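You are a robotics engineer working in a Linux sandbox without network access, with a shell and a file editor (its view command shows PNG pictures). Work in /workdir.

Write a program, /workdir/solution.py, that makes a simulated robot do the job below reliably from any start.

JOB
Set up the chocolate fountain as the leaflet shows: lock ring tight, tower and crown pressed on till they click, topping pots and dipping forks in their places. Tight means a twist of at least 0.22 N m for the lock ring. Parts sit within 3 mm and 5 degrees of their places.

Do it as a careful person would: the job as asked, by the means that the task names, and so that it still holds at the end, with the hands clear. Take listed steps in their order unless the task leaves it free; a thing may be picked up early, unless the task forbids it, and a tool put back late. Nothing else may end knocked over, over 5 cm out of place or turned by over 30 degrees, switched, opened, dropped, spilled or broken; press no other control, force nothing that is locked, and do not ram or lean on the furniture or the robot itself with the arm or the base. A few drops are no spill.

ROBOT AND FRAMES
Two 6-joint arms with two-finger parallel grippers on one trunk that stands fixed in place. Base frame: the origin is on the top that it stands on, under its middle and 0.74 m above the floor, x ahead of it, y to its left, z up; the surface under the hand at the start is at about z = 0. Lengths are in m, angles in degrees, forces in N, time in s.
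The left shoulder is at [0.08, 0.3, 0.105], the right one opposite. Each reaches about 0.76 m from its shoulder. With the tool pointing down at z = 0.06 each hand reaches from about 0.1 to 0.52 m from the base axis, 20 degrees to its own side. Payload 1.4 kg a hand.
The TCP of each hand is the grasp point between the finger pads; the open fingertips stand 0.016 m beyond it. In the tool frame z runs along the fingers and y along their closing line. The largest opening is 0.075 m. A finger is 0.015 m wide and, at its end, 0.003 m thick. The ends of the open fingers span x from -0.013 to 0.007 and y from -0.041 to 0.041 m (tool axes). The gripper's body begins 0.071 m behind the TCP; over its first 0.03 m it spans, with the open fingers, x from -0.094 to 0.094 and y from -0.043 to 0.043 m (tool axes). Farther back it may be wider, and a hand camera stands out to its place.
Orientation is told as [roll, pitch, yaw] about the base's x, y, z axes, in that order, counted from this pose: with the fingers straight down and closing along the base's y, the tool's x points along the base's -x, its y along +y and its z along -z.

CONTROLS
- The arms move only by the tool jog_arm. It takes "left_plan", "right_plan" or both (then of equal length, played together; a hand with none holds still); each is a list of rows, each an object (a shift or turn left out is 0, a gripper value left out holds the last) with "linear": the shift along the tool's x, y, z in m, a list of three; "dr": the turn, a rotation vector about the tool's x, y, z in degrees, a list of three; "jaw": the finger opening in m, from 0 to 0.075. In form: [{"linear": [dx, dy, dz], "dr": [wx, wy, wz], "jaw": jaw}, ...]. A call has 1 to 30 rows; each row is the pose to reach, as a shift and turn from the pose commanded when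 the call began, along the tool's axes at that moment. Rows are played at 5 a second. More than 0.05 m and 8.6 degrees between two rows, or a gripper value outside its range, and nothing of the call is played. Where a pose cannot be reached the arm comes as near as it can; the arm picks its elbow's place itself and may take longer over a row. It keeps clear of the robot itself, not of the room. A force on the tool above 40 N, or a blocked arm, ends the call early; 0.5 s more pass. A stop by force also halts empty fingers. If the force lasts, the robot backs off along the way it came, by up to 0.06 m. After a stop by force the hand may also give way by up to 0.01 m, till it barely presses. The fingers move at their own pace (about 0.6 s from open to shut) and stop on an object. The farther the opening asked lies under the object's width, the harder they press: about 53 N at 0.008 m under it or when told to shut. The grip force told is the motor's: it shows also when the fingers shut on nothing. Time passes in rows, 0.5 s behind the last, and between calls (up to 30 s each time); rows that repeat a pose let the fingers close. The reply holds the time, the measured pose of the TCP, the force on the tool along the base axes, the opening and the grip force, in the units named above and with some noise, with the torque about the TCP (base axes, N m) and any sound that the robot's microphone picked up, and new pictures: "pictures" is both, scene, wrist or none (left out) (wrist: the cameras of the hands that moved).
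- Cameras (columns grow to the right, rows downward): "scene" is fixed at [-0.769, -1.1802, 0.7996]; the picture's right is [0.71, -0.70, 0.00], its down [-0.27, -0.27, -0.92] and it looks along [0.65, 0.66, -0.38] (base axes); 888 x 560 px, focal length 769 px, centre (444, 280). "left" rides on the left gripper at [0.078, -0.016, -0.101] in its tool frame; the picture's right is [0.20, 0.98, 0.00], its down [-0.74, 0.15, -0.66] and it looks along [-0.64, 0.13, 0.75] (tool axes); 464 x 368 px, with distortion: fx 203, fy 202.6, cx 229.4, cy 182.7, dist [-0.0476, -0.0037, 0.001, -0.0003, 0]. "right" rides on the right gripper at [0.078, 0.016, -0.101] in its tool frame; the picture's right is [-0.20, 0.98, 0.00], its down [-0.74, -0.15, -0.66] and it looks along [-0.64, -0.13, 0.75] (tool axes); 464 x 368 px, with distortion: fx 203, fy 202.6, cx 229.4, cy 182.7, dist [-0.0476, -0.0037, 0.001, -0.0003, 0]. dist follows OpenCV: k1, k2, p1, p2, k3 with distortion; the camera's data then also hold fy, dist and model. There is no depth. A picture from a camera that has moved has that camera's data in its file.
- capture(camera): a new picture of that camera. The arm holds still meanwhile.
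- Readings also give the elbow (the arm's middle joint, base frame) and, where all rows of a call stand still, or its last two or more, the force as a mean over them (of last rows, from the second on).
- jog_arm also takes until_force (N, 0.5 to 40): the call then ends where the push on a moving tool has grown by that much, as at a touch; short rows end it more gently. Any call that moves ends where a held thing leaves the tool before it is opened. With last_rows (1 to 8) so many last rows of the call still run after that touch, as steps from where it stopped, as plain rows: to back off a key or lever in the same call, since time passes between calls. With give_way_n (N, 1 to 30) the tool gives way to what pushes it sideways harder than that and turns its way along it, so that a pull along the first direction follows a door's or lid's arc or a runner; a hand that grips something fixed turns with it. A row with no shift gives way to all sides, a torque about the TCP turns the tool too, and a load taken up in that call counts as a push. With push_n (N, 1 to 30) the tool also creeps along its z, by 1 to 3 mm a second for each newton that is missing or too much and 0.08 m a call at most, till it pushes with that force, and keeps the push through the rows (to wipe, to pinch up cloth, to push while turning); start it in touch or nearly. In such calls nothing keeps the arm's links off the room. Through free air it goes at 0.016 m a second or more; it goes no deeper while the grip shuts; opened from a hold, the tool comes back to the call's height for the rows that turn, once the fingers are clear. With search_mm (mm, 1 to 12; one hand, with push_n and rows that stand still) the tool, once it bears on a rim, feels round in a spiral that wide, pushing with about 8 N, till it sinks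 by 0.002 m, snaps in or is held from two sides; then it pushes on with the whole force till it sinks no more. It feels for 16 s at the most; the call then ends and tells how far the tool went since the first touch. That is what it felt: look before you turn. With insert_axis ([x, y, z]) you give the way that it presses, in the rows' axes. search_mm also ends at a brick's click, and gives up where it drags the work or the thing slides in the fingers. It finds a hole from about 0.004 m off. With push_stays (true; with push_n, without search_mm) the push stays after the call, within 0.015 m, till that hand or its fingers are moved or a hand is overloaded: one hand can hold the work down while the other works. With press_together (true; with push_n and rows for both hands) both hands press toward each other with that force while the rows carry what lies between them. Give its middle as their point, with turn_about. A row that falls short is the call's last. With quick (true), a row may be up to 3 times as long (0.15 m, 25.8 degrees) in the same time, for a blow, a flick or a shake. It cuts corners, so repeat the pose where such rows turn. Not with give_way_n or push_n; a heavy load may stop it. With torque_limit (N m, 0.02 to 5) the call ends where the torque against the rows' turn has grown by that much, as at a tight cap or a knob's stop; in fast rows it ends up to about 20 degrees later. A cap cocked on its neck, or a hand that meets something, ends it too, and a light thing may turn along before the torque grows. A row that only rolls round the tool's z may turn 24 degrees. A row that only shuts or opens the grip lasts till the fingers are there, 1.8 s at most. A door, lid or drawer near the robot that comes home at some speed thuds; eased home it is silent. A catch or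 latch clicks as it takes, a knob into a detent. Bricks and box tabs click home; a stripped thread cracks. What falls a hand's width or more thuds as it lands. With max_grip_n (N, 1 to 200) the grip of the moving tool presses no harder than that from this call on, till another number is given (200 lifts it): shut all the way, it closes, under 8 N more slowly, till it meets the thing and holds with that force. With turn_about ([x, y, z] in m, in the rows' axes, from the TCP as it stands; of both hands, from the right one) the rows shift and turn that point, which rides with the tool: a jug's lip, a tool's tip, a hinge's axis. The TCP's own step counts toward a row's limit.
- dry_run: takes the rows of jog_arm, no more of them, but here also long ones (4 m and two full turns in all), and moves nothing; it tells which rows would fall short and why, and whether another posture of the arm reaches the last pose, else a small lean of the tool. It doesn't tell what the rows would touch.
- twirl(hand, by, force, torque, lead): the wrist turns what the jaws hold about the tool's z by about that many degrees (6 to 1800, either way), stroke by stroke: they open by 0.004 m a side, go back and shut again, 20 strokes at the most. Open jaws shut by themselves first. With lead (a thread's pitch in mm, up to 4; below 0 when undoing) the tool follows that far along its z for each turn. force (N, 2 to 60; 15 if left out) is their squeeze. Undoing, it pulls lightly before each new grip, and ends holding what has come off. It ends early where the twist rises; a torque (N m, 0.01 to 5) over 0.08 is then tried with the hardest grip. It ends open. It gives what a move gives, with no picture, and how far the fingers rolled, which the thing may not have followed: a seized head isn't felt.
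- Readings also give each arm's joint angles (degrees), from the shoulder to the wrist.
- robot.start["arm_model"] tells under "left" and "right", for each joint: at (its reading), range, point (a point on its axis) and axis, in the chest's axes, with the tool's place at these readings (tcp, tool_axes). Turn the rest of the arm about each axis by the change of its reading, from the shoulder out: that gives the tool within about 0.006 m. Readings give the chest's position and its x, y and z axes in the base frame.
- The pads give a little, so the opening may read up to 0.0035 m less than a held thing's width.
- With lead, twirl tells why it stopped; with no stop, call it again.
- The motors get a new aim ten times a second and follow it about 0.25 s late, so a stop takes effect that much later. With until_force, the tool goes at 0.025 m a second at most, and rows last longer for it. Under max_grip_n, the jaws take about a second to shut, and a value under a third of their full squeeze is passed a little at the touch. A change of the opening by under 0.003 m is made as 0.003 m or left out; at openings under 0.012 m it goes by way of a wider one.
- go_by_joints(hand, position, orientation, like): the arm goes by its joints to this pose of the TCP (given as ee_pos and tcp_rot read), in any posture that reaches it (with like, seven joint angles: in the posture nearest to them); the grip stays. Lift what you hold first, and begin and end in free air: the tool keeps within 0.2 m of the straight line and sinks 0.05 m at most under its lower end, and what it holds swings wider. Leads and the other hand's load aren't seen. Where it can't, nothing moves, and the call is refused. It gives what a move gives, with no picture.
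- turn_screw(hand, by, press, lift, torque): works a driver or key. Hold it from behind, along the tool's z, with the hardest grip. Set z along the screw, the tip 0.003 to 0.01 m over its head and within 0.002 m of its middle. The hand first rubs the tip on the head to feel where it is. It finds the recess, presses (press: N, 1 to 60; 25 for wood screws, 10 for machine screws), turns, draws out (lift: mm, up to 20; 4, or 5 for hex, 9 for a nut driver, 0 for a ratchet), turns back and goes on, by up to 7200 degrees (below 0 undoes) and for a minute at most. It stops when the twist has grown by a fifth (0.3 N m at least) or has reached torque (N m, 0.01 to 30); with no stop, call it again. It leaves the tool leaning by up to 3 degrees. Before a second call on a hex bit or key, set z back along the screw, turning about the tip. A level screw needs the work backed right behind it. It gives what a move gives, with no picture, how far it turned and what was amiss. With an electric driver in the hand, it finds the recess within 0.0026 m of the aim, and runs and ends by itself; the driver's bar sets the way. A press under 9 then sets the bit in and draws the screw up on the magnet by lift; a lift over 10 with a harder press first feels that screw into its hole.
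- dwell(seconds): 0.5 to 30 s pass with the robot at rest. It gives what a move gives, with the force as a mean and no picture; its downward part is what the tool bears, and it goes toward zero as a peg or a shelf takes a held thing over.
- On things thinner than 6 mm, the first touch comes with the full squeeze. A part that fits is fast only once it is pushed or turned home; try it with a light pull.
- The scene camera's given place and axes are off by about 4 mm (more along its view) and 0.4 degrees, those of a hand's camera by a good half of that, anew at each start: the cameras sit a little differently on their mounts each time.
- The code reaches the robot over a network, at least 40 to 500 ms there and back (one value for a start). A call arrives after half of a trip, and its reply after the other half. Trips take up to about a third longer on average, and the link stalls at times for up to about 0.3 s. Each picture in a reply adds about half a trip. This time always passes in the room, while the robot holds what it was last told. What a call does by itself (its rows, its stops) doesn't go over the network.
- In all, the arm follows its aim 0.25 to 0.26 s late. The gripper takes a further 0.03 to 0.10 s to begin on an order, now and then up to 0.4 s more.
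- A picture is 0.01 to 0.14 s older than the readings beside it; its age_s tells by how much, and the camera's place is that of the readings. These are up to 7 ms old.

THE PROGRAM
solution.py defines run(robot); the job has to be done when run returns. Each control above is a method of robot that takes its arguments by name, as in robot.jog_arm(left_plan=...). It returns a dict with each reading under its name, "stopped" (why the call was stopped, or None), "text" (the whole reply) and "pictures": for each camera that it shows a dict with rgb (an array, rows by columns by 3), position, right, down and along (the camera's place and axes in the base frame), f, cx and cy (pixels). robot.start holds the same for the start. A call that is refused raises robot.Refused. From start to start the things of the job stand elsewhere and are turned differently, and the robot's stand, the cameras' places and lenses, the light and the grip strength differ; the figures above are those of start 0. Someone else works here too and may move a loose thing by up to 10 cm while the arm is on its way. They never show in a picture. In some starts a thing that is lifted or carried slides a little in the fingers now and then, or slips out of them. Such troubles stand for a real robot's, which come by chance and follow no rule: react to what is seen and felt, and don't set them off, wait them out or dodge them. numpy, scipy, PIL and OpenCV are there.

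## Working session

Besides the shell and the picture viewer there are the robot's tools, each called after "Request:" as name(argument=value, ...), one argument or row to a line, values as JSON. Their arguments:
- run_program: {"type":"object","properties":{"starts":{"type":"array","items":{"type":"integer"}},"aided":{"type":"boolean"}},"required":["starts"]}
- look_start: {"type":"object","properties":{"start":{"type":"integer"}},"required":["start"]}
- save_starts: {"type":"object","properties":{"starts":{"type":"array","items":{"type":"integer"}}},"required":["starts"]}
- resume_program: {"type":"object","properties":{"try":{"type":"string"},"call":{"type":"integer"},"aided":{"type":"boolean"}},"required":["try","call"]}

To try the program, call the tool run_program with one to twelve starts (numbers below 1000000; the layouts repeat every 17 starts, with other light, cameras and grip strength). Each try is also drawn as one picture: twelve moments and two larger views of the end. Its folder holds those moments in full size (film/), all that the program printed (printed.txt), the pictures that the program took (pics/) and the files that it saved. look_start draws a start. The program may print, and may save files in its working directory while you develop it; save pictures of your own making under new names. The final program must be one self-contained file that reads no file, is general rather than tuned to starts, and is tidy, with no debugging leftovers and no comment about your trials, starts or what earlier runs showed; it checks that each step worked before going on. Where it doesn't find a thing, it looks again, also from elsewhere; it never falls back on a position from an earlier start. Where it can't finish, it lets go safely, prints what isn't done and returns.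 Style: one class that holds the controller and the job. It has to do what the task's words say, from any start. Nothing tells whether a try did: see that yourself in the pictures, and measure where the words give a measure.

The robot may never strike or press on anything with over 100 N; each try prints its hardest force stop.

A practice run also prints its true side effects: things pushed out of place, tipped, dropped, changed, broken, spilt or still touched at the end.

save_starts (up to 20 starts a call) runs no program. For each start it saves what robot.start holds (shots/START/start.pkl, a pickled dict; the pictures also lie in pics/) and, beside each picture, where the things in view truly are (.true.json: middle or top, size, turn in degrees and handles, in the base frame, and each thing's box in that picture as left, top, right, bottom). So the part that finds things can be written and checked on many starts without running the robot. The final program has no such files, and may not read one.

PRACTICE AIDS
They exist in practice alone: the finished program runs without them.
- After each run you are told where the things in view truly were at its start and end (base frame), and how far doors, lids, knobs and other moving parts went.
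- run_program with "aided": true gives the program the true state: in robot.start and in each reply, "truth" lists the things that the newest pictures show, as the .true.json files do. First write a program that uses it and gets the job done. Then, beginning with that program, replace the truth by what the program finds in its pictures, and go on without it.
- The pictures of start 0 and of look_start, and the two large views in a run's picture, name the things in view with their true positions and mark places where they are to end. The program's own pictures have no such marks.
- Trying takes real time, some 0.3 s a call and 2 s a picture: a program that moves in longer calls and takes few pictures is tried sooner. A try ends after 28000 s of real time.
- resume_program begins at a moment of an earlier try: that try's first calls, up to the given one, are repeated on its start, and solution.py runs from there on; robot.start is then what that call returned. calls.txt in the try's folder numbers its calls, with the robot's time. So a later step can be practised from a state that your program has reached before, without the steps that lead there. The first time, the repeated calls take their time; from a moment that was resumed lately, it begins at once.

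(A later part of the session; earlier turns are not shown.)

```bash
cd /workdir; cat src/f_motion.py
```

```text
    # ---- Clearance and paths ----

    @staticmethod
    def finger_balls(gap):
        balls = []
        for z, back, thick in FINGER[:-1]:
            r = thick / 2
            balls += [(x, side * (gap / 2 + r), min(z, FINGER[0][0] - r), r) for side in (-1, 1)
                      for x in np.linspace(back + r, FINGER_EDGE - r, 3 + (z < -5) + 2 * (z < -40))]
        return np.array(balls)

    def hand_balls(self, hand, gap):
        """The hand as balls (x, y, z, radius) in the tool's frame; the camera's is the last."""
        lens = self.mount[hand] @ shift(0, 0, -14)
        body = [(x, y, -74, 13) for x in np.linspace(-82, -6, 5) for y in np.linspace(-32, 32, 4)]
        body += [(-84, 0, -96, 17)] + [(-44, 0, z, 31) for z in (-100, -125, -150, -175)]
        body += [(*p, 7) for p in np.linspace((-5, 0, -123), lens[:3, 3], 6)[:-1]] + [(*lens[:3, 3], 18)]
        return np.vstack([self.finger_balls(gap), body])

    @staticmethod
    def arm_balls(frames):
        """The upper arm, the forearm and the wrist's motors as centres and radii."""
        shoulder, elbow, wrist = (frame[..., None, :3, 3] for frame in frames[:3])
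        shares = np.linspace(0, 1, 7)[:, None]
        motor = carry(frames[3], np.array([(-42.0, 0, 0), (-65, 0, 0)]))
        centres = np.concatenate([shoulder + shares * (elbow - shoulder), elbow + shares * (wrist - elbow), motor], -2)
        return centres, np.r_[np.full(14, 42.0), 37, 37]

    def fixed_gap(self, points):
        """The distance from the leaflet behind the board, the cloths at its ends and the forks' holder."""
        x, y, z = np.moveaxis(points - self.board, -1, 0)
        leaflet = np.maximum((192 - x) * cos(30) + z * sin(30), np.maximum(abs(y) - 215, z - 270))
        right_cloth = np.maximum(np.maximum(y + 440, z - 120), x - 110)
        left_cloth = np.maximum(np.maximum(455 - y, z - 55), x - 120)
        holder = np.maximum(np.maximum(abs(x - 137) - 20, abs(y + 360) - 60), z - 38)
        peg = np.maximum(np.hypot(x - PEG[0], y - PEG[1]) - 3, z - 23)
        return np.min([leaflet, right_cloth, left_cloth, holder, peg], 0) - self.board_doubt

    def things_gap(self, points, names):
        flat = points.reshape(-1, 3)
        gaps = np.full(len(flat), float(FAR))
        for name in names:
            model, pose = self.model[name], self.pose(name)
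            near = np.flatnonzero(norm(flat - carry(pose, model.middle[None])) < model.extent + FAR)
            gaps[near] = np.minimum(gaps[near], self.gap(name, carry(inverse(pose), flat[near])))
        return gaps.reshape(points.shape[:-1])

    def sight(self, eyes, point, but):
        """How far the lines from these eyes to a point pass from all things but one."""
        rays = point + (eyes - point) * np.linspace(0.15, 0.9, 10)[:, None, None]
        return self.things_gap(rays, [name for name in self.anchor if name != but]).min(0)

    def clearance(self, hand, q, *args, **options):
        return self.clearances(hand, q, *args, **options).min(1)

    def clearances(self, hand, q, opening=None, load=None, beside=None):
        """For each row of joints: the room over the table, from fixtures, things and the robot, and of the joints.

        `load` holds the points of a carried thing in the tool's frame. With the `opening` of
        a grip, the fingers' ends are meant to come close to things. The other arm is where
        it stands now, or at the joints `beside`.
        """
        frames = self.links(hand, q)
        balls = self.hand_balls(hand, opening or self.opening(hand))
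        if load is not None:
            balls = np.vstack([np.c_[load, np.zeros(len(load))], balls])
        arm, arm_radii = self.arm_balls(frames)
        centres = np.concatenate([arm[:, 7:], carry(frames[-1], balls[:, :3])], 1)
        radii = np.r_[arm_radii[7:], balls[:, 3]]
        other = OTHER[hand]
        names = [name for name in self.anchor if name != self.held(hand)]
        unseen = max([BOARD + self.model[name].height for name in SHAPES if name not in self.anchor] + [48])
        height = centres[..., 2] - (BOARD if opening else unseen)
        gaps = np.array([height, self.fixed_gap(centres), self.things_gap(centres, names)]) - radii
        if opening:
            tips, fingers = balls[:, 2] >= 0, balls[:, 2] > -62
            gaps[..., -len(balls):] = gaps[..., -len(balls):] * (1 + fingers + tips) + 12 * tips

        robot = to_segment(centres, *MAST) - 55
        for side in SIDE.values():
            robot = np.minimum(robot, to_segment(centres, (60, 300 * side, 0), (60, 300 * side, 100)) - 80)
        shoulder, along = arm[:, :1], arm[:, 6:7] - arm[:, :1]
        share = np.clip(((centres[:, 7:] - shoulder) * along).sum(-1) / UPPER_ARM ** 2, 0, 1)
        robot[:, 7:] = np.minimum(robot[:, 7:], norm(centres[:, 7:] - shoulder - share[..., None] * along) - 62)
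        far = self.links(other, self.joints(other) if beside is None else beside)
        spine = [frame[:3, 3] for frame in far] + [carry(far[3], np.array([[-65.0, 0, 0]]))[0]]
        spine += list(carry(far[4], np.array([(-44.0, 0, -65), self.mount[other][:3, 3]])))
        for a, b, width in ((0, 1, 70), (1, 2, 70), (2, 6, 65), (3, 5, 60), (6, 4, 80), (6, 7, 45)):
            robot = np.minimum(robot, to_segment(centres, spine[a], spine[b]) - width)
        return np.c_[gaps.min(2).T, 4 * (robot - radii).min(1), 10 * (self.joint_room(hand, q) - 1)]

    def load(self, hand):
        """Points all over the thing that a hand holds, in the tool's frame."""
        name = self.held(hand)
        if name is None:
            return None
        model = self.model[name]
        points = np.vstack([model.points[::max(1, len(model.points) // 50)], model.sides[::8, [2, 1, 3]]])
        return carry(inverse(self.pose(hand)) @ self.pose(name), points)

    def route(self, hand, goal, boldness):
        """Joint waypoints to the goal through free air, keeping a carried thing about as upright as it is."""
        start, load, name = self.joints(hand), self.load(hand), self.held(hand)
        ends, margins = np.array([start, goal]), 14 - boldness * np.array([12, 2, 2, 0, 0])
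        spare = self.clearances(hand, ends, load=load) - 1.5
        in_hand = inverse(self.pose(hand)) @ self.pose(name) if name else np.eye(4)
        tipping = lean(self.links(hand, ends)[-1] @ in_hand).max() + 12 + 2 * boldness if name else 180

        def passable(q):
            need = np.minimum(spare + norm(q[:, None] - ends)[..., None] * (0.2, 0.7, 0.7, 0.5, 0.5), margins).min(1)
            clear = (self.clearances(hand, q, load=load) >= need).all(1)
            return clear & (lean(self.links(hand, q)[-1] @ in_hand) <= tipping)

        def free(a, b):
            return passable(np.linspace(a, b, int(abs(b - a).max() / 1.5) + 2)).all()

        if free(start, goal):
            return [goal]
        shares = self.random.choice([0, 0, 1, 1, 0.25, 0.5, 0.75], size=(4000, 1))
        noise = self.random.normal(size=(4000, 6)) * self.random.uniform(0.2, 2, (4000, 1))
        targets = start + shares * (goal - start) + noise * (15, 15, 15, 15, 15, 25)
        if tipping < 45:
            carried = self.links(hand, targets)[-1] @ in_hand
            upright = shift(*carried[:, :3, 3].T) @ turn('z', atan(carried[:, 1, 0], carried[:, 0, 0]))
            targets = self.solve(hand, upright @ inverse(in_hand))
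        rest, waypoints = self.connect(ends, targets[self.joint_room(hand, targets) > 1][:600], passable), [start]
        while rest:
            skipped = next((index for index in range(len(rest) - 1, 0, -1) if free(waypoints[-1], rest[index])), 0)
            waypoints, rest = waypoints + [rest[skipped]], rest[skipped + 1:]
        return waypoints[1:] or None

    @staticmethod
    def connect(ends, targets, passable):
        """Grows a tree from each end, toward the targets and toward the other tree; gives the path where they meet."""
        trees = [[[end]] for end in ends]
        for count, aims in enumerate(np.array_split(targets, 40)):
            leads = None
            for side in (count % 2, 1 - count % 2):
                tips = np.array([branch[-1] for branch in trees[side]])
                nearest = norm((aims[:, None] - tips) * (1, 1, 1, 0.6, 0.6, 0.4)).argmin(1)
                steps = aims - tips[nearest]
                shares = np.minimum(1, (45 if leads else 22) / (abs(steps).max(1) + 1e-9))
                lines = tips[nearest] + np.linspace(0, shares[:, None] * steps, 25 if leads else 13)[1:]
                reached = passable(lines.reshape(-1, 6)).reshape(len(lines), -1).cumprod(0).sum(0)
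                grown = {i: trees[side][nearest[i]] + [lines[reached[i] - 1, i]] for i in np.flatnonzero(reached)}
                for i, branch in grown.items() if leads else ():
                    if shares[i] == 1 and reached[i] == len(lines):
                        path = branch + leads[i][-2::-1]
                        return (path[::-1] if side else path)[1:]
                leads = list(grown.values())
                if not leads:
                    break
                trees[side] += leads
                aims = np.array([branch[-1] for branch in leads])
        return []

    # ---- Moving ----

    def take_reply(self, reply):
        self.reading.update({key: value for key, value in reply.items() if key.startswith(tuple(SIDE))})
        self.sounds += str(reply.get('heard', ''))

    def play(self, hand, poses, jaw=None, **options):
        """Commands poses in the motors' terms; tells whether all of them were played."""
        if jaw is not None:
            self.jaw[hand] = float(np.clip(jaw, 0, OPEN))
        path = [self.aim[hand]]
        for pose in poses:
            step = untwist(inverse(path[-1]) @ pose)
            count = 1 + int(max(norm(step[:3]) / 48, norm(step[3:]) / 8.3))
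            path += list(path[-1] @ twist(np.linspace(0, step, count + 1)[1:]))
        for first in range(1, len(path), 30):
            part = np.array(path[first:first + 30])
            rows = [{'linear': (step[:3] / 1000).tolist(), 'dr': step[3:].tolist(), 'jaw': self.jaw[hand] / 1000}
                    for step in untwist(inverse(self.aim[hand]) @ part)]
            reply = self.robot.jog_arm(**{hand + '_plan': rows}, **options)
            self.take_reply(reply)
            self.aim[hand] = part[-1]
            if reply['stopped'] or any('out of reach' in key for key in reply):
                self.aim[hand] = self.read_pose(hand)
                self.lag[hand], self.give[hand] = np.zeros((2, 6))
                return False
        return True

    def follow(self, hand, waypoints, pace=40.0, **options):
        """Plays a path of joint waypoints, easing in and out."""
        corners = [self.told_joints(hand, self.aim[hand]), *waypoints]
        poses = self.chain(hand, np.vstack([np.linspace(a, b, 150) for a, b in zip(corners, corners[1:])]))[-1]
        steps = untwist(inverse(poses[:-1]) @ poses[1:])
        rows = np.r_[0, np.cumsum(np.maximum(norm(steps[:, :3]) / pace, norm(steps[:, 3:]) / 7))]
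        strides = np.arange(int(rows[-1]) + 3)
        strides = np.cumsum(np.minimum(np.minimum(strides, strides[::-1]) + 1, 3) / 3)
        chosen = np.minimum(np.searchsorted(rows, strides / strides[-1] * rows[-1]), len(poses) - 1)
        return self.play(hand, [*poses[chosen], poses[-1]], **options)

    def travel(self, hand, goal):
        """Goes to these joints through free air; tells whether it got there."""
        for boldness in range(4):
            waypoints = self.route(hand, goal, boldness)
            if waypoints:
                self.lag[hand], self.give[hand] = np.zeros((2, 6))
                return self.follow(hand, waypoints, 30.0 if self.held(hand) else 40.0)
        return False

    def aimed(self, hand):
        """The true pose that the tool is being drawn to."""
        return self.links(hand, self.told_joints(hand, nudge(self.aim[hand], -self.lag[hand])) - self.give[hand])[-1]

    def trace(self, hand, tools, push=0.0, **options):
        """Takes the tool through true poses, one a row, while it bears straight down with `push` newtons."""
        q = self.solve(hand, np.array(tools))
        heights = self.chain(hand, q[:, None] + np.vstack([np.zeros(6), 0.01 * np.eye(6)]))[-1][..., 2, 3]
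        levers = np.degrees(heights[:, 1:] - heights[:, :1]) / 10
        give = -GIVE * levers * np.reshape(push, (-1, 1))
        self.give[hand] = give[-1]
        return self.play(hand, nudge(self.chain(hand, q + give)[-1], self.lag[hand]), **options)

    def glide(self, hand, tool, pace=12.0, **options):
        """Takes the tool straight to a true pose."""
        start = self.aimed(hand)
        step = untwist(inverse(start) @ tool)
        shares = np.linspace(0, 1, 2 + int(max(norm(step[:3]) / pace, norm(step[3:]) / 4)))[1:, None]
        return self.trace(hand, start @ twist(shares * step), **options)

    def settle(self, hand, tool, within=0.8):
        """Glides in free air and makes up for the joints' lag; tells whether the tool got near."""
        for _ in range(3):
            if not self.glide(hand, tool):
                return False
            miss = norm(self.pose(hand)[:3, 3] - tool[:3, 3])
            aim, read = self.aim[hand], self.read_pose(hand)
            lag = np.r_[aim[:3, 3] - read[:3, 3], untwist(aim @ inverse(read))[3:]]
            self.lag[hand] += 0.8 * (lag - self.lag[hand])
            if miss < within:
                break
        return miss < within + 3

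    def grip(self, hand, opening, **options):
        """Moves the fingers alone."""
        self.play(hand, [self.aim[hand]] * 3, opening, **options)

    def viewpoints(self, hand, target, distances, slants=(0, 55), count=3000):
        """Joint rows from which the camera has the target in the clear part of its picture."""
        uniform = lambda low, high: self.random.uniform(low, high, count)
        cameras = (shift(*target) @ turn('z', uniform(0, 360)) @ turn('y', 180 + uniform(*slants))
                   @ shift(0, 0, -uniform(*distances)) @ turn('z', uniform(0, 360))
                   @ turn('y', uniform(-15, 15)) @ turn('x', uniform(-26, -16)))
        q = self.solve(hand, cameras @ inverse(self.mount[hand]))
        q = q[self.joint_room(hand, q) > 4]
        return q[self.clearance(hand, q, load=self.load(hand)) > 22] if len(q) else q
```

```bash
cd /workdir; cat src/e_vision.py
```

```text
    # ---- Pictures ----

    @staticmethod
    def told_camera(picture):
        pose = shift(*(1000 * np.array(picture['position'])))
        axes = np.column_stack([picture['right'], picture['down'], picture['along']])
        pose[:3, :3] = Rotation.from_matrix(axes).as_matrix()
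        return pose

    @staticmethod
    def project(view, points):
        """The pixels of points in the camera's frame."""
        lens = view.lens
        depth = np.maximum(points[..., 2], 1.0)
        x, y = points[..., 0] / depth, points[..., 1] / depth
        k1, k2, p1, p2, k3 = lens['dist']
        square = np.minimum(x * x + y * y, 3.0)
        scale = 1 + square * (k1 + square * (k2 + square * k3))
        return np.stack([lens['f'] * (x * scale + 2 * p1 * x * y + p2 * (square + 2 * x * x)) + lens['cx'],
                         lens['fy'] * (y * scale + 2 * p2 * x * y + p1 * (square + 2 * y * y)) + lens['cy']], -1)

    @staticmethod
    def pick_pixels(image, pixels, *layer):
        """An image's values at these pixels; outside it, those at its border."""
        columns = np.clip(pixels[..., 0] + 0.5, 0, image.shape[1] - 1).astype(int)
        rows = np.clip(pixels[..., 1] + 0.5, 0, image.shape[0] - 1).astype(int)
        return image[(rows, columns, *layer)]

    def uncovered(self, view, tool, gap):
        """The part of a picture that a hand at this pose before the camera doesn't cover."""
        covered = np.ones(view.lens['rgb'].shape[:2], np.uint8)
        covered[3:-3, 3:-3] = 0
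        pieces = [[(x, side * y, z) for z, back, thick in pair for x in (back, FINGER_EDGE)
                   for y in (gap / 2, gap / 2 + thick)] for pair in zip(FINGER, FINGER[1:]) for side in (-1, 1)]
        pieces.append([(x, y, z) for x in (-94, 8) for y in (-45, 45) for z in (-62, -160)])
        for piece in pieces:
            pixels = self.project(view, carry(tool, np.array(piece, float)))
            cv2.fillConvexPoly(covered, cv2.convexHull(np.int32(pixels)), 1)
        return cv2.dilate(covered, np.ones((7, 7), np.uint8)) == 0

    def look(self, hand):
        """Takes a picture with a hand's camera."""
        picture = self.robot.capture(camera=hand)['pictures'][hand]
        view = SimpleNamespace(hand=hand, q=self.joints(hand), lens=picture, maps={},
                               mount=inverse(self.read_pose(hand)) @ self.told_camera(picture),
                               image=cv2.GaussianBlur(picture['rgb'].astype(np.float32), (0, 0), 0.7))
        view.free = self.uncovered(view, inverse(view.mount), self.opening(hand))
        if hand == self.witness:
            other = OTHER[hand]
            view.free &= self.uncovered(view, inverse(self.camera(view)) @ self.pose(other), self.opening(other))
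        self.loosen(hand, np.exp(-norm(view.q - self.posture[hand]) / 25))
        self.posture[hand] = view.q
        return view

    def camera(self, view, state=None):
        state = self.state if state is None else state
        error = twist(state[..., self.slot[view.hand][MOUNT]])
        return self.links(view.hand, view.q, state)[-1] @ view.mount @ error

    @staticmethod
    def edge_map(view, blur):
        """How clearly, in per cent, an edge of each of eight directions passes near each pixel."""
        if blur not in view.maps:
            across, down = cv2.Sobel(view.image, -1, 1, 0) / 8, cv2.Sobel(view.image, -1, 0, 1) / 8
            layers = []
            for angle in np.arange(8) * 22.5:
                strength = norm(across * cos(angle) + down * sin(angle))
                strength = np.maximum(strength - 1.5 * norm(down * cos(angle) - across * sin(angle)) - 1, 0)
                strength = np.float32(view.free * strength / (strength + 4))
                near = cv2.GaussianBlur(cv2.dilate(strength, np.ones((2 * blur - 1,) * 2)), (0, 0), 0.6 * blur)
                layers.append(np.int8(np.round(100 * (near - 0.7 * cv2.blur(near, (31, 31)))) * view.free))
            view.maps[blur] = np.stack(layers, -1)
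        return view.maps[blur]

    @staticmethod
    def hues(rgb):
        """How much more red and how much more blue than green there is, as logarithms."""
        return np.log((rgb[..., ::2] + 4) / (rgb[..., 1:2] + 4))

    def colour_map(self, view, colour):
        """How well each pixel fits a colour, from 0 to 1; the board's wood serves as the reference."""
        if colour not in view.maps:
            red, blue = np.moveaxis(self.hues(view.image) - self.wood[view.hand], -1, 0)
            light = np.log((view.image[..., 1] + 4) / np.median(view.image[view.free, 1] + 4))
            ramp = lambda value, no, yes: np.clip((value - no) / (yes - no), 0, 1)
            fits = {'wood': lambda: ramp(np.hypot(red, blue), 0.2, 0.1),
                    'pink': lambda: ramp(red, 0.0, 0.15) * ramp(blue, 0.12, 0.24),
                    'red': lambda: ramp(red, 0.4, 0.65),
                    'teal': lambda: ramp(red, -0.35, -0.55),
                    'yellow': lambda: ramp(blue, -0.3, -0.55) * ramp(red, 0.35, 0.2),
                    'pale': lambda: ramp(blue - red, 0.06, 0.16) * ramp(abs(red + 0.12), 0.25, 0.15),
                    'dark': lambda: ramp(light, -0.4, -0.7)}
            view.maps[colour] = np.float16(fits[colour]() * view.free)
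        return view.maps[colour]

    def tint(self, view, name, seen):
        """The share of a thing's body that has its colour in the picture."""
        model = self.model[name]
        pixels = self.project(view, carry(seen, model.spots))
        fits = self.pick_pixels(self.colour_map(view, model.colour), pixels).sum(-1, dtype=float)
        return fits / (self.pick_pixels(view.free, pixels).sum(-1) + 2)

    def contrast(self, view, name, seen):
        """How much more of its colour there is on a thing than just round it."""
        model = self.model[name]
        outline = cv2.convexHull(np.int32(self.project(view, carry(seen, model.points))))
        body = cv2.fillConvexPoly(np.zeros(view.free.shape, np.uint8), outline, 1)
        halo = view.free & (cv2.dilate(body, np.ones((9, 9))) > cv2.dilate(body, np.ones((3, 3))))
        around = self.colour_map(view, model.colour)[halo].sum(dtype=float) / (halo.sum() + 1)
        return self.tint(view, name, seen) - around

    def score(self, view, name, seen, guesses, blur, camera=None):
        """How well the picture bears out each of many poses before the camera, all near `seen`."""
        points, tangents = self.edges(name, seen, camera)
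        stride = max(1, len(points) // 120)
        points, tangents = points[::stride], tangents[::stride]
        pixels = self.project(view, carry(guesses, points))
        along = self.project(view, carry(seen, points + 0.1 * tangents)) - self.project(view, carry(seen, points))
        direction = np.round(atan(along[:, 0], -along[:, 1]) / 22.5).astype(int) % 8
        found = self.pick_pixels(self.edge_map(view, blur), pixels, direction)
        return found.sum(-1, dtype=float) / 100 / (len(points) + 5) + 0.15 * self.tint(view, name, guesses)

    def match(self, view, seen, points, tangents, reach):
        """Seeks each edge point in the picture, across the edge and up to `reach` pixels away."""
        pixels = self.project(view, carry(seen, points))
        shows = self.pick_pixels(view.free, pixels)
        points, pixels = points[shows], pixels[shows]
        if not len(points):
            return points, pixels, np.zeros(0), np.zeros(0, bool)
        along = self.project(view, carry(seen, points + 0.1 * tangents[shows])) - pixels
        along /= norm(along)[:, None] + 1e-9
        across = np.c_[-along[:, 1], along[:, 0]]
        steps = np.arange(-reach - 1, reach + 1.01, 0.5)
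        lines = [np.float32(pixels[:, None] + steps[:, None] * across[:, None] + k * along[:, None])
                 for k in (-1, 0, 1)]
        lines = np.array([cv2.remap(view.image, line, None, cv2.INTER_LINEAR) for line in lines])
        profile = lines.mean(0)
        rise = norm(profile[:, 2:] - profile[:, :-2])
        aslant = norm(lines[2] - lines[0])[:, 2:-2] / 2
        peak = (rise[:, 1:-1] >= rise[:, 2:]) & (rise[:, 1:-1] > rise[:, :-2]) & (rise[:, 1:-1] > 2 * aslant)
        merit = peak * np.sqrt(rise[:, 1:-1]) * np.exp(-0.5 * (steps[2:-2] / (0.6 * reach)) ** 2)
        rows, best = np.arange(len(points)), merit.argmax(1) + 1
        before, top, after = (rise[rows, best + k] for k in (-1, 0, 1))
        offset = steps[best + 1] + 0.25 * (before - after) / np.minimum(before - 2 * top + after, -1e-6)
        found = (merit.max(1) > 0) & (top > 2.5)
        return points, across, np.where(found, offset, 0), found

    def refine(self, view, name, seen, expected, doubt, camera=None, reaches=(4, 3, 2, 1.5, 1.5)):
        """Fits a thing's edges to the picture, starting at `seen` and drawn toward `expected`."""
        pull = np.linalg.inv(doubt + 1e-6 * np.eye(6))
        nudges = twist(np.vstack([np.zeros(6), 0.01 * np.eye(6)]))
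        for reach in reaches:
            points, across, offset, found = self.match(view, seen, *self.edges(name, seen, camera), reach)
            pixels = self.project(view, carry(seen @ nudges, points))
            slopes = ((pixels[1:] - pixels[0]) * across).sum(-1).T / 0.01
            strayed, step = untwist(inverse(expected) @ seen), np.zeros(6)
            for _ in range(3):
                weights = found / (1 + ((offset - slopes @ step) / (0.3 * reach)) ** 2) / 0.7 ** 2
                knows = slopes.T @ (slopes * weights[:, None])
                step = np.linalg.solve(knows + pull, slopes.T @ (weights * offset) - pull @ strayed)
            seen = seen @ twist(step)
        left = offset - slopes @ step
        hits = (found & (abs(left) < 0.7)).sum()
        strayed = untwist(inverse(expected) @ seen)
        return SimpleNamespace(seen=seen, knows=knows, urge=slopes.T @ (weights * left), hits=hits,
                               count=len(points), share=hits / (len(points) + 3), surprise=strayed @ pull @ strayed)

    # ---- The filter ----

    def reset(self, indices, doubt):
        self.spread[indices] = self.spread[:, indices] = 0
        self.spread[np.ix_(indices, indices)] = doubt

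    def loosen(self, hand, kept):
        """Keeps only a share of the arm's left-over error, as after a change of posture."""
        rest = self.slot[hand][REST]
        self.state[rest] *= kept
        self.spread[rest] *= kept
        self.spread[:, rest] *= kept
        self.spread[rest, rest] += (1 - kept ** 2) * ARM_SPREAD[REST] ** 2

    def held(self, hand):
        return next((name for name in self.anchor if self.bearer[name] == hand), None)

    def pose(self, name, state=None):
        """The pose in the room of a thing or a tool."""
        state = self.state if state is None else state
        if name in SIDE:
            return self.links(name, self.joints(name), state)[-1]
        pose = self.anchor[name] @ twist(state[..., self.slot[name]])
        return self.pose(self.bearer[name], state) @ pose if self.bearer[name] else pose

    def middle(self, name):
        return carry(self.pose(name), self.model[name].middle[None])[0]

    def suppose(self, name, pose, spread, bearer=None):
        """Starts a thing's estimate anew, on the board, on the base or in a hand."""
        self.anchor[name] = inverse(self.pose(bearer)) @ pose if bearer else pose
        self.bearer[name] = bearer
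        self.state[self.slot[name]] = 0
        self.reset(self.slot[name], 0)
        self.unsettle(name, spread)

    def unsettle(self, name, spread):
        """Widens the doubt about a thing: along and about the room's axes, or the tool's if it's held."""
        frame = self.pose(self.bearer[name]) @ shift(0, 0, 10) if self.bearer[name] in SIDE else shift(*self.middle(name))
        frame = inverse(self.pose(name)) @ frame
        slopes = untwist(frame @ twist(0.001 * np.diag(spread)) @ inverse(frame)) / 0.001
        self.spread[np.ix_(self.slot[name], self.slot[name])] += slopes.T @ slopes

    def predict(self, view, name, state):
        """A thing's pose before the camera, and how that changes with the state."""
        used = np.concatenate([self.slot[key] for key in {view.hand, name, self.bearer[name] or name}])
        used = np.append(used, self.scale[name])
        states = np.tile(state, (len(used) + 1, 1))
        states[np.arange(len(used)) + 1, used] += 0.001
        seen = inverse(self.camera(view, states)) @ self.pose(name, states)
        seen[:, :3, 3] *= 1 + states[:, self.scale[name], None] / 100
        slopes = np.zeros((6, len(state)))
        slopes[:, used] = untwist(inverse(seen[0]) @ seen[1:]).T / 0.001
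        return seen[0], slopes

    def locate(self, view, name):
        """The best fit of a thing within the doubt that the filter has of it."""
        expected, slopes = self.predict(view, name, self.state)
        doubt = slopes @ self.spread @ slopes.T + 1e-6 * np.eye(6)
        camera = self.camera(view)
        points = self.edges(name, expected, camera)[0]
        pixels = self.project(view, carry(expected, points))
        if self.pick_pixels(view.free, pixels).sum() < 12:
            return None
        root = np.linalg.cholesky(doubt)
        draws = self.random.normal(size=(1500, 6))
        wander = np.median(norm(self.project(view, carry(expected @ twist(draws[:40] @ root.T), points)) - pixels))
        starts = [expected]
        if wander > 1.5:
            for blur, scatter in ((3, 0), (2, 3.0), (1, 1.5)):
                if scatter:
                    draws = np.repeat(draws[:25], 30, 0) + self.random.normal(size=(750, 6)) * min(scatter / wander, 0.7)
                else:
                    draws *= 1.4
                merit = self.score(view, name, expected, expected @ twist(draws @ root.T), blur, camera)
                draws = draws[np.argsort(0.002 * norm(draws) ** 2 - merit)]
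            starts += list(expected @ twist(draws[[0, 3, 12]] @ root.T))
        fits = [self.refine(view, name, start, expected, doubt, camera) for start in starts]
        return max(fits, key=lambda fit: fit.share - 0.003 * fit.surprise)

    def absorb(self, view, name, fit):
        """Updates the filter with a fit."""
        soften = np.eye(6) + fit.knows @ np.diag([0.2, 0.2, 0.2, 0.15, 0.15, 0.15]) ** 2
        knows, urge = np.linalg.solve(soften, fit.knows), np.linalg.solve(soften, fit.urge)
        state = self.state
        for _ in range(3):
            seen, slopes = self.predict(view, name, state)
            before = untwist(inverse(fit.seen) @ seen) + slopes @ (self.state - state)
            gain = self.spread @ slopes.T @ np.linalg.inv(np.eye(6) + knows @ slopes @ self.spread @ slopes.T)
            state = self.state + gain @ (urge - knows @ before)
        self.state = state
        self.spread -= gain @ knows @ slopes @ self.spread
        self.spread = (self.spread + self.spread.T) / 2

    def observe(self, view, name, least=0.43):
        """Measures a thing in a picture; tells whether it was there, or None if its place doesn't show."""
        fit = self.locate(view, name)
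        there = fit and bool(fit.share - fit.surprise / 150 >= least and fit.surprise < 35)
        if there:
            self.absorb(view, name, fit)
        return there
```

```bash
cd /workdir; cat src/g_find.py src/h_plan.py
```

```text
    # ---- Finding things ----

    def visit(self, hand, options, cost):
        """Goes to the cheapest reachable row of joints and takes a picture there."""
        for q in options[np.argsort(cost)[:4]]:
            if self.travel(hand, q):
                return self.look(hand)
        return None

    def spot_base(self, view):
        """Seeks the base at each large pink patch of a picture, at any heading."""
        count, _, boxes, middles = cv2.connectedComponentsWithStats(np.uint8(self.colour_map(view, 'pink') > 0.5))
        camera, lens, best = self.camera(view), view.lens, None
        for patch in 1 + np.argsort(-boxes[1:, cv2.CC_STAT_AREA])[:3]:
            ray = camera[:3, :3] @ [*((middles[patch] - (lens['cx'], lens['cy'])) / lens['f']), 1]
            x, y, _ = camera[:3, 3] + ray * (60 - camera[2, 3]) / min(ray[2], -0.1)
            if boxes[patch, cv2.CC_STAT_AREA] < 600 or abs(y) > 330:
                continue
            steps = np.mgrid[-28:29:4, -28:29:4].reshape(2, -1)
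            poses = shift(x + steps[0], y + steps[1], BOARD) @ turn('z', np.arange(0, 360, 4.0))[:, None]
            seen = inverse(camera) @ poses
            merit = np.array([self.score(view, 'base', row[len(row) // 2], row, 3) for row in seen])
            for heading in np.argsort(-merit.max(1))[:5]:
                pose = poses[heading, merit[heading].argmax()]
                self.suppose('base', pose, (30, 30, 0.05, 0.02, 0.02, 5))
                fit = self.locate(view, 'base')
                if fit and (best is None or fit.share > best[0].share):
                    best = fit, pose
        self.anchor.pop('base', None)
        if best is None or best[0].share < 0.45:
            return False
        self.suppose('base', best[1], (30, 30, 0.05, 0.02, 0.02, 5))
        self.absorb(view, 'base', best[0])
        return True

    def find_base(self, hand):
        for target in ((240, 10, 50), (240, 100, 50), (240, -80, 50), (330, 10, 50)):
            options = self.viewpoints(hand, target, (300, 380), (0, 35))
            view = self.visit(hand, options, norm(options - self.joints(hand)))
            if view and self.spot_base(view):
                return True
        return False

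    def calibrate(self, hand, count=8):
        """Learns an arm's errors from pictures of the base in widely differing postures; gives these pictures."""
        options = self.viewpoints(hand, self.pose('base')[:3, 3] + (0, 0, 40), (210, 330), (0, 60), 12000)
        chosen, views = [np.argmin(norm(options - self.joints(hand)))], []
        while len(chosen) < count:
            chosen.append(np.argmax(norm((options[:, None] - options[chosen]) * (1, 1, 1, 1, 1, 0.5)).min(1)))
        while chosen:
            index = min(chosen, key=lambda i: norm(options[i] - self.joints(hand)))
            chosen.remove(index)
            view = self.visit(hand, options[[index]], [0])
            if view and self.observe(view, 'base'):
                views.append(view)
        return views

    def sample(self, view, image, points):
        """An image's values where these points of the room are seen, and how much each counts."""
        local = carry(inverse(self.camera(view)), points)
        pixels = self.project(view, local)
        return self.pick_pixels(image, pixels), self.pick_pixels(view.free, pixels) * (300 / norm(local)) ** 4

    def find_board(self, views):
        """Takes the wood's colour from behind the base, and lays the board where the pictures show most of it."""
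        behind = self.pose('base')[:3, 3] + np.mgrid[90:200:10, -200:201:10, 0:1].reshape(3, -1).T
        for hand in SIDE:
            samples = [self.sample(view, view.image, behind) for view in views if view.hand == hand]
            self.wood[hand] = np.median(self.hues(np.vstack([rgb[weight > 0] for rgb, weight in samples])), 0)
        grid = np.moveaxis(np.mgrid[0:800:4, -720:720:4, BOARD:BOARD + 1][..., 0], 0, -1)
        wood, total = 0, 0.05
        for view in views:
            view.maps.clear()
            fits, weight = self.sample(view, self.colour_map(view, 'wood'), grid)
            wood, total = wood + (fits - 0.45) * weight, total + weight
        merit = cv2.blur(wood / total, (BOARD_HALF[1] // 2, BOARD_HALF[0] // 2), borderType=cv2.BORDER_CONSTANT)
        self.board = grid[np.unravel_index(merit.argmax(), merit.shape)] * (1, 1, 0)

    def park(self, hand):
        return norm(self.joints(hand) - PARKED) < 5 or self.travel(hand, PARKED)

    def make_way(self, hand):
        """Parks the other arm."""
        self.witness = None
        return self.park(OTHER[hand])

    def quality(self, view, cameras, points):
        """How poorly each camera pose shows each point, in mm of an upright view's distance."""
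        around = np.array([(0, 0, 0), (18, 0, 0), (-18, 0, 0), (0, 18, 0), (0, -18, 0)])
        local = carry(inverse(cameras), (points + around[:, None]).reshape(-1, 3))
        local = local.reshape(local.shape[:-2] + (5, -1, 3))
        shows = self.pick_pixels(view.free, self.project(view, local)).all(-2)
        above = np.maximum(cameras[..., 2, 3, None] - points[:, 2], 1)
        return np.where(shows, norm(local[..., 0, :, :]) ** 2 / above, np.inf)

    def survey(self, hand, points, most=11):
        """Takes pictures from above till each point shows well in several of them."""
        last = self.look(hand)
        targets = points[self.random.choice(len(points), 30)]
        options = np.vstack([self.viewpoints(hand, target, (170, 300), (0, 45), 500) for target in targets])[:900]
        worth = lambda view, cameras: np.clip((600 - self.quality(view, cameras, points)) / 300, 0, 1)
        shown = np.array([worth(last, camera) for camera in self.links(hand, options)[-1] @ self.mount[hand]])
        wanted, views = np.ones(len(points)), []
        while len(views) < most and len(options) and (shown @ wanted).max() > 0.012 * len(points):
            gain = shown @ wanted
            view = self.visit(hand, options, norm(options - self.joints(hand)) / 1500 - gain / gain.max())
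            if view is None:
                break
            self.observe(view, 'base')
            views.append(view)
            wanted *= 1 - 0.8 * worth(view, self.camera(view))
            fresh = norm(options - view.q) > 15
            options, shown = options[fresh], shown[fresh]
        return views

    def sweep(self, cells):
        """Surveys these cells of the table, low and high, each with the hand on its side."""
        across = cells[:, 1] if len(cells) > 60 else np.full(len(cells), cells[:, 1].mean())
        views = []
        for hand, side in reversed(SIDE.items()):
            own = cells[side * across > 0]
            if len(own) and self.make_way(hand):
                views += self.survey(hand, np.vstack([np.c_[own, np.full(len(own), z)] for z in (20.0, 95.0)]))
        return views

    def cells(self, beyond):
        """The middles of 40 mm cells that cover the board and so much round it."""
        x, y = np.add(BOARD_HALF, beyond)
        return self.board[:2] + np.mgrid[20 - x:x:40, 20 - y:y:40].reshape(2, -1).T

    def best_views(self, views, points, count):
        """For each point, the pictures that show it best: near, steep and clear of the hand."""
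        costs = np.array([self.quality(view, camera, points) for view, camera in views]).T
        return [[views[i] for i in np.argsort(row)[:count] if row[i] < 900] for row in costs]

    def attitudes(self, name, fallen):
        """The ways a thing may rest with its middle over the origin, each with its spread."""
        middle = self.model[name].middle
        if fallen:
            tip, height = LYING[name]
            return [(shift(0, 0, BOARD + height) @ turn('z', heading) @ turn('y', tip) @ shift(*-middle),
                     (4, 4, 1.5, 2, 2, 5)) for heading in range(0, 360, 8)]
        if name == 'auger':
            return [(shift(0, 0, BOARD) @ turn('z', spin), (3, 3, 0.7, 1, 1, 25)) for spin in range(0, 360, 60)]
        if name in SEATS:
            return [(shift(0, 0, BOARD - 1), (6, 6, 3, 8, 8, 0.1))]
        if name in HOLES:
            return [(shift(0, 0, BOARD + 5), (3, 3, 0.7, 5, 5, 0.1))]
        return [(shift(0, 0, BOARD), (3, 3, 0.7, 0.5, 0.5, 0.1))]

    def candidates(self, name, views, attitudes, cells):
        """The likeliest distinct poses of a thing in these cells."""
        model, found = self.model[name], []
        others = [other for other in self.anchor if self.bearer[other] not in SIDE]
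        taken = [(self.middle(other), self.model[other].radius) for other in others]
        steps = np.mgrid[-18:20:4, -18:20:4, 0:1].reshape(3, -1).T
        centres = np.c_[cells, np.full(len(cells), carry(attitudes[0][0], model.spots)[:, 2].mean())]
        for centre, chosen in zip(centres, self.best_views(views, centres, 4)):
            middles = centre + steps
            room = np.min([self.things_gap(middles, others), self.fixed_gap(middles) + 2 * self.board_doubt,
                           *(norm(middles - at) - 0.7 * radius for at, radius in taken)], 0)
            middles = middles[room > 0.7 * model.radius]
            if not (len(middles) and chosen):
                continue
            core = np.mean([self.sample(view, self.colour_map(view, model.colour), middles)[0] for view, _ in chosen], 0)
            for attitude, spread in attitudes if core.max() > 0.2 else ():
                poses = shift(middles[:, 0], middles[:, 1], 0) @ attitude
                seen = [inverse(camera) @ poses for _, camera in chosen]
                tint = np.mean([self.tint(view, name, row) for (view, _), row in zip(chosen, seen)], 0)
                if tint.max() > 0.3:
                    best = tint > 0.7 * tint.max()
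                    merit = np.mean([self.score(view, name, row[tint.argmax()], row[best], 2)
                                     for (view, _), row in zip(chosen, seen)], 0)
                    found.append((merit.max(), poses[best][merit.argmax()], spread))
        distinct = []
        for _, pose, spread in sorted(found, key=lambda entry: -entry[0])[:200]:
            if all(norm(pose[:3, 3] - other[:3, 3]) > 12 for other, _ in distinct):
                distinct.append((pose, spread))
        return distinct[:4 + len(attitudes) // 8]

    def try_pose(self, name, views, pose, spread):
        """How well the pictures bear out a thing near this pose, and the pose that fits best."""
        kept = self.state.copy(), self.spread.copy(), dict(self.anchor)
        self.suppose(name, pose, spread)
        merits = []
        for view, camera in self.best_views(views, carry(pose, self.model[name].spots).mean(0)[None], 4)[0]:
            self.loosen(view.hand, 0)
            fit = self.locate(view, name)
            if fit:
                if not merits:
                    self.unsettle(name, (15, 15, 0, 0, 0, 0))
                merits.append(fit.share * min(1, 0.3 + self.tint(view, name, fit.seen))
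                              + 0.2 * self.contrast(view, name, fit.seen) - 0.004 * fit.surprise)
                self.absorb(view, name, fit)
        pose = self.pose(name)
        self.state, self.spread, self.anchor = kept
        return sum(merits) / (len(merits) + 0.3), pose

    def adopt(self, name, views, guesses, least, bearer=None):
        """Keeps the guess of a thing's pose that the pictures bear out best, if that is well enough."""
        tries = [(*self.try_pose(name, views, pose, spread), spread) for pose, spread in guesses]
        merit, pose, spread = max(tries, key=lambda entry: entry[0], default=(0, None, None))
        if merit > least:
            self.suppose(name, pose, spread, bearer)
        return merit > least

    def search(self, name, views, cells):
        """Seeks a thing on the table in these pictures, and keeps it if it's there."""
        for view in views:
            view.maps.clear()
        views = [(view, self.camera(view)) for view in views]
        least = 0.3 if name in HOLES else 0.38
        return any(self.adopt(name, views, self.candidates(name, views, self.attitudes(name, fallen), cells), least)
                   for fallen in (False, True)[:1 + (name in LYING)])

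    def search_base(self, name):
        """Seeks a thing in its place, or caught above it, straight or cocked."""
        way, middle, place = PLACES[name], self.model[name].middle, self.place(name)
        tilts = [np.eye(4)] + [turn('z', side) @ turn('y', tilt) for side in range(0, 360, 60) for tilt in (14, 30)]
        poses = [place @ shift(*middle) @ up(gate - 5, tilt) @ shift(*-middle) for gate in way.gates for tilt in tilts]
        guesses = [(place, (2, 2, 3, 2, 2, 30)), (self.last_seen[name], (3, 3, 3, 4, 4, 10))]
        hand = 'left' if place[1, 3] > 0 else 'right'
        points = carry(place, middle + np.mgrid[-10:11:20, -10:11:20, 0:way.gates[0]:5].reshape(3, -1).T)
        views = [(view, self.camera(view)) for view in self.make_way(hand) and self.survey(hand, points, 4) or ()]
        return views and (self.adopt(name, views, guesses, 0.45, 'base')
                          or self.adopt(name, views, guesses + [(pose, (3, 3, 4, 7, 7, 10)) for pose in poses], 0.39, 'base'))

    def forget(self, name):
        """Gives up the estimate of a thing that isn't where it should be."""
        self.last_seen[name] = self.pose(name)
        del self.anchor[name]
        self.bearer[name] = None

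    def find(self, name):
        """Looks anew for a thing: where it was, round there, then all over the board and round it."""
        areas = [self.cells(30), self.cells(110)]
        if name in self.last_seen:
            was = self.last_seen[name][:2, 3]
            if norm(was - self.place(name)[:2, 3]) < 40 and self.search_base(name):
                return True
            areas.insert(0, areas[1][norm(areas[1] - was) < 150])
        return (any(self.search(name, self.sweep(cells), cells) for cells in areas)
                or name in self.last_seen and self.search_base(name))

    # ---- Choosing grips ----

    def place(self, name):
        """The pose that a thing has when it's mounted."""
        return self.pose('base') @ shift(*PLACES[name].at)

    def rate(self, hand, tools, opening, heights):
        """How comfortably the hand moves between two heights over each of these tool poses."""
        q = self.solve(hand, up(np.linspace(*heights, 4)[:, None], tools))
        room = self.joint_room(hand, q).min(0)
        rating = np.minimum(3 * (room - 3), 20)
        able = rating > 0
        if able.any():
            free = self.clearance(hand, q[:, able].reshape(-1, 6), opening, beside=PARKED).reshape(4, -1).min(0)
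            rating[able] = np.minimum(rating[able], free)
        rating = rating + 2 * np.minimum(rating - 4, 0) - abs(q[0, :, 4] - 90) / 25 - abs(q[0, :, 5]) / 50
        return np.where(able, rating, -np.inf)

    def best_spin(self, hand, name, pose, grip, heights=(0, LIFT)):
        """The best way round to hold a thing that is at this pose: its rating and the thing's pose."""
        kept = self.state.copy(), self.spread.copy(), dict(self.anchor), dict(self.bearer)
        self.suppose(name, pose, np.zeros(6))
        poses = pose @ turn('z', np.arange(0, 360, 5.0))
        rating = self.rate(hand, poses @ grip.pose, grip.opening, heights)
        if pose[2, 3] < 40 and norm(pose[:3, 3] - self.place(name)[:3, 3]) > 20:
            eyes = up(20, poses @ grip.pose @ self.mount[hand])[:, :3, 3]
            rating -= np.clip(12 - self.sight(eyes, self.middle(name), name), 0, 12)
        if lean(pose) > 45:
            rating[abs((poses @ grip.pose)[:, 2, 1]) > 0.3] = -np.inf
            rating -= 15 * abs((poses @ grip.pose)[:, 2, 1])
        self.state, self.spread, self.anchor, self.bearer = kept
        return rating.max(), poses[rating.argmax()]

    def sift(self, name, pose, choices, heights=(0, LIFT)):
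        """Those choices of a hand and a grip that also do for a thing at this pose, the best first."""
        kept = []
        for choice in choices:
            rating, spun = self.best_spin(choice.hand, name, pose, choice.grip, heights)
            ratings = choice.ratings + [rating]
            if rating > -18:
                kept.append(SimpleNamespace(hand=choice.hand, grip=choice.grip, ratings=ratings,
                                            spun=choice.spun if choice.ratings else spun,
                                            merit=min(ratings) + sum(ratings) / 10 - choice.grip.cost))
        return sorted(kept, key=lambda choice: -choice.merit)

    def choices(self, name, pose, ways=None, heights=(0, LIFT)):
        """The hands and grips that can hold a thing at this pose, the best first."""
        return self.sift(name, pose, [SimpleNamespace(hand=hand, grip=grip, ratings=[])
                                      for hand in SIDE for grip in ways or GRIPS[name]], heights)

    def stopovers(self, name, holders):
        """Free poses on the board from which a thing gets to its place with ease, each with
        the best of these choices for putting it down there. The awkward ones come last."""
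        way, model = PLACES[name], self.model[name]
        final = self.choices(name, self.place(name), heights=(way.end, way.clear))
        enough = min(EASY, final[0].merit - 3) if final else EASY
        final = [choice for choice in final if choice.merit > enough - 2]
        lying = name in HOLES or (name in LYING and lean(self.pose(name)) > 45)
        attitudes = [pose for pose, _ in self.attitudes(name, True)[::4]] if lying else [shift(0, 0, BOARD)]
        spots = self.board + np.mgrid[-130:131:20, -360:361:20, 0:1].reshape(3, -1).T
        poses = shift(*spots.T)[:, None] @ np.array(attitudes)
        points = carry(poses, model.points[::len(model.points) // 24])
        others = [other for other in self.anchor if other != name]
        room = np.minimum(self.things_gap(points, others), self.fixed_gap(points)).min(2)
        room[(abs(points - self.board)[..., :2] > BOARD_HALF).any((2, 3))] = 0
        home = (350, 80 * SIDE[holders[0].hand], 0)
        merit = np.minimum(room, 45).mean(1) - norm(spots - home) / 15
        left, awkward = (room > 8).any(1), []
        for _ in range(12):
            best = np.argmax(np.where(left, merit, -np.inf))
            options = [(choice, pose) for pose in poses[best, left[best] & (room[best] > 8)]
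                       for choice in self.sift(name, pose, holders)[:1]]
            left &= norm(spots - spots[best]) > 45
            for choice, pose in sorted(options, key=lambda option: -option[0].merit):
                if any(onward.merit > enough for onward in self.sift(name, pose, final)):
                    if choice.ratings[-1] > 6:
                        yield choice, pose
                    else:
                        awkward.append((choice, pose))
        yield from sorted(awkward, key=lambda option: -option[0].merit)

    def plan(self, name):
        """The hand and grip that take a thing to its place, or to a stopover if that is awkward; or None."""
        way = PLACES[name]
        first = self.choices(name, self.pose(name))
        best = self.sift(name, self.place(name), first, (way.end, way.clear))[:1]
        self.detour = False
        if first and not (best and best[0].merit > min(EASY, first[0].merit) - 4):
            for choice, _ in self.stopovers(name, first):
                if not best or choice.merit > best[0].merit + 4:
                    self.detour = True
                    return choice
        return best[0] if best else None
```

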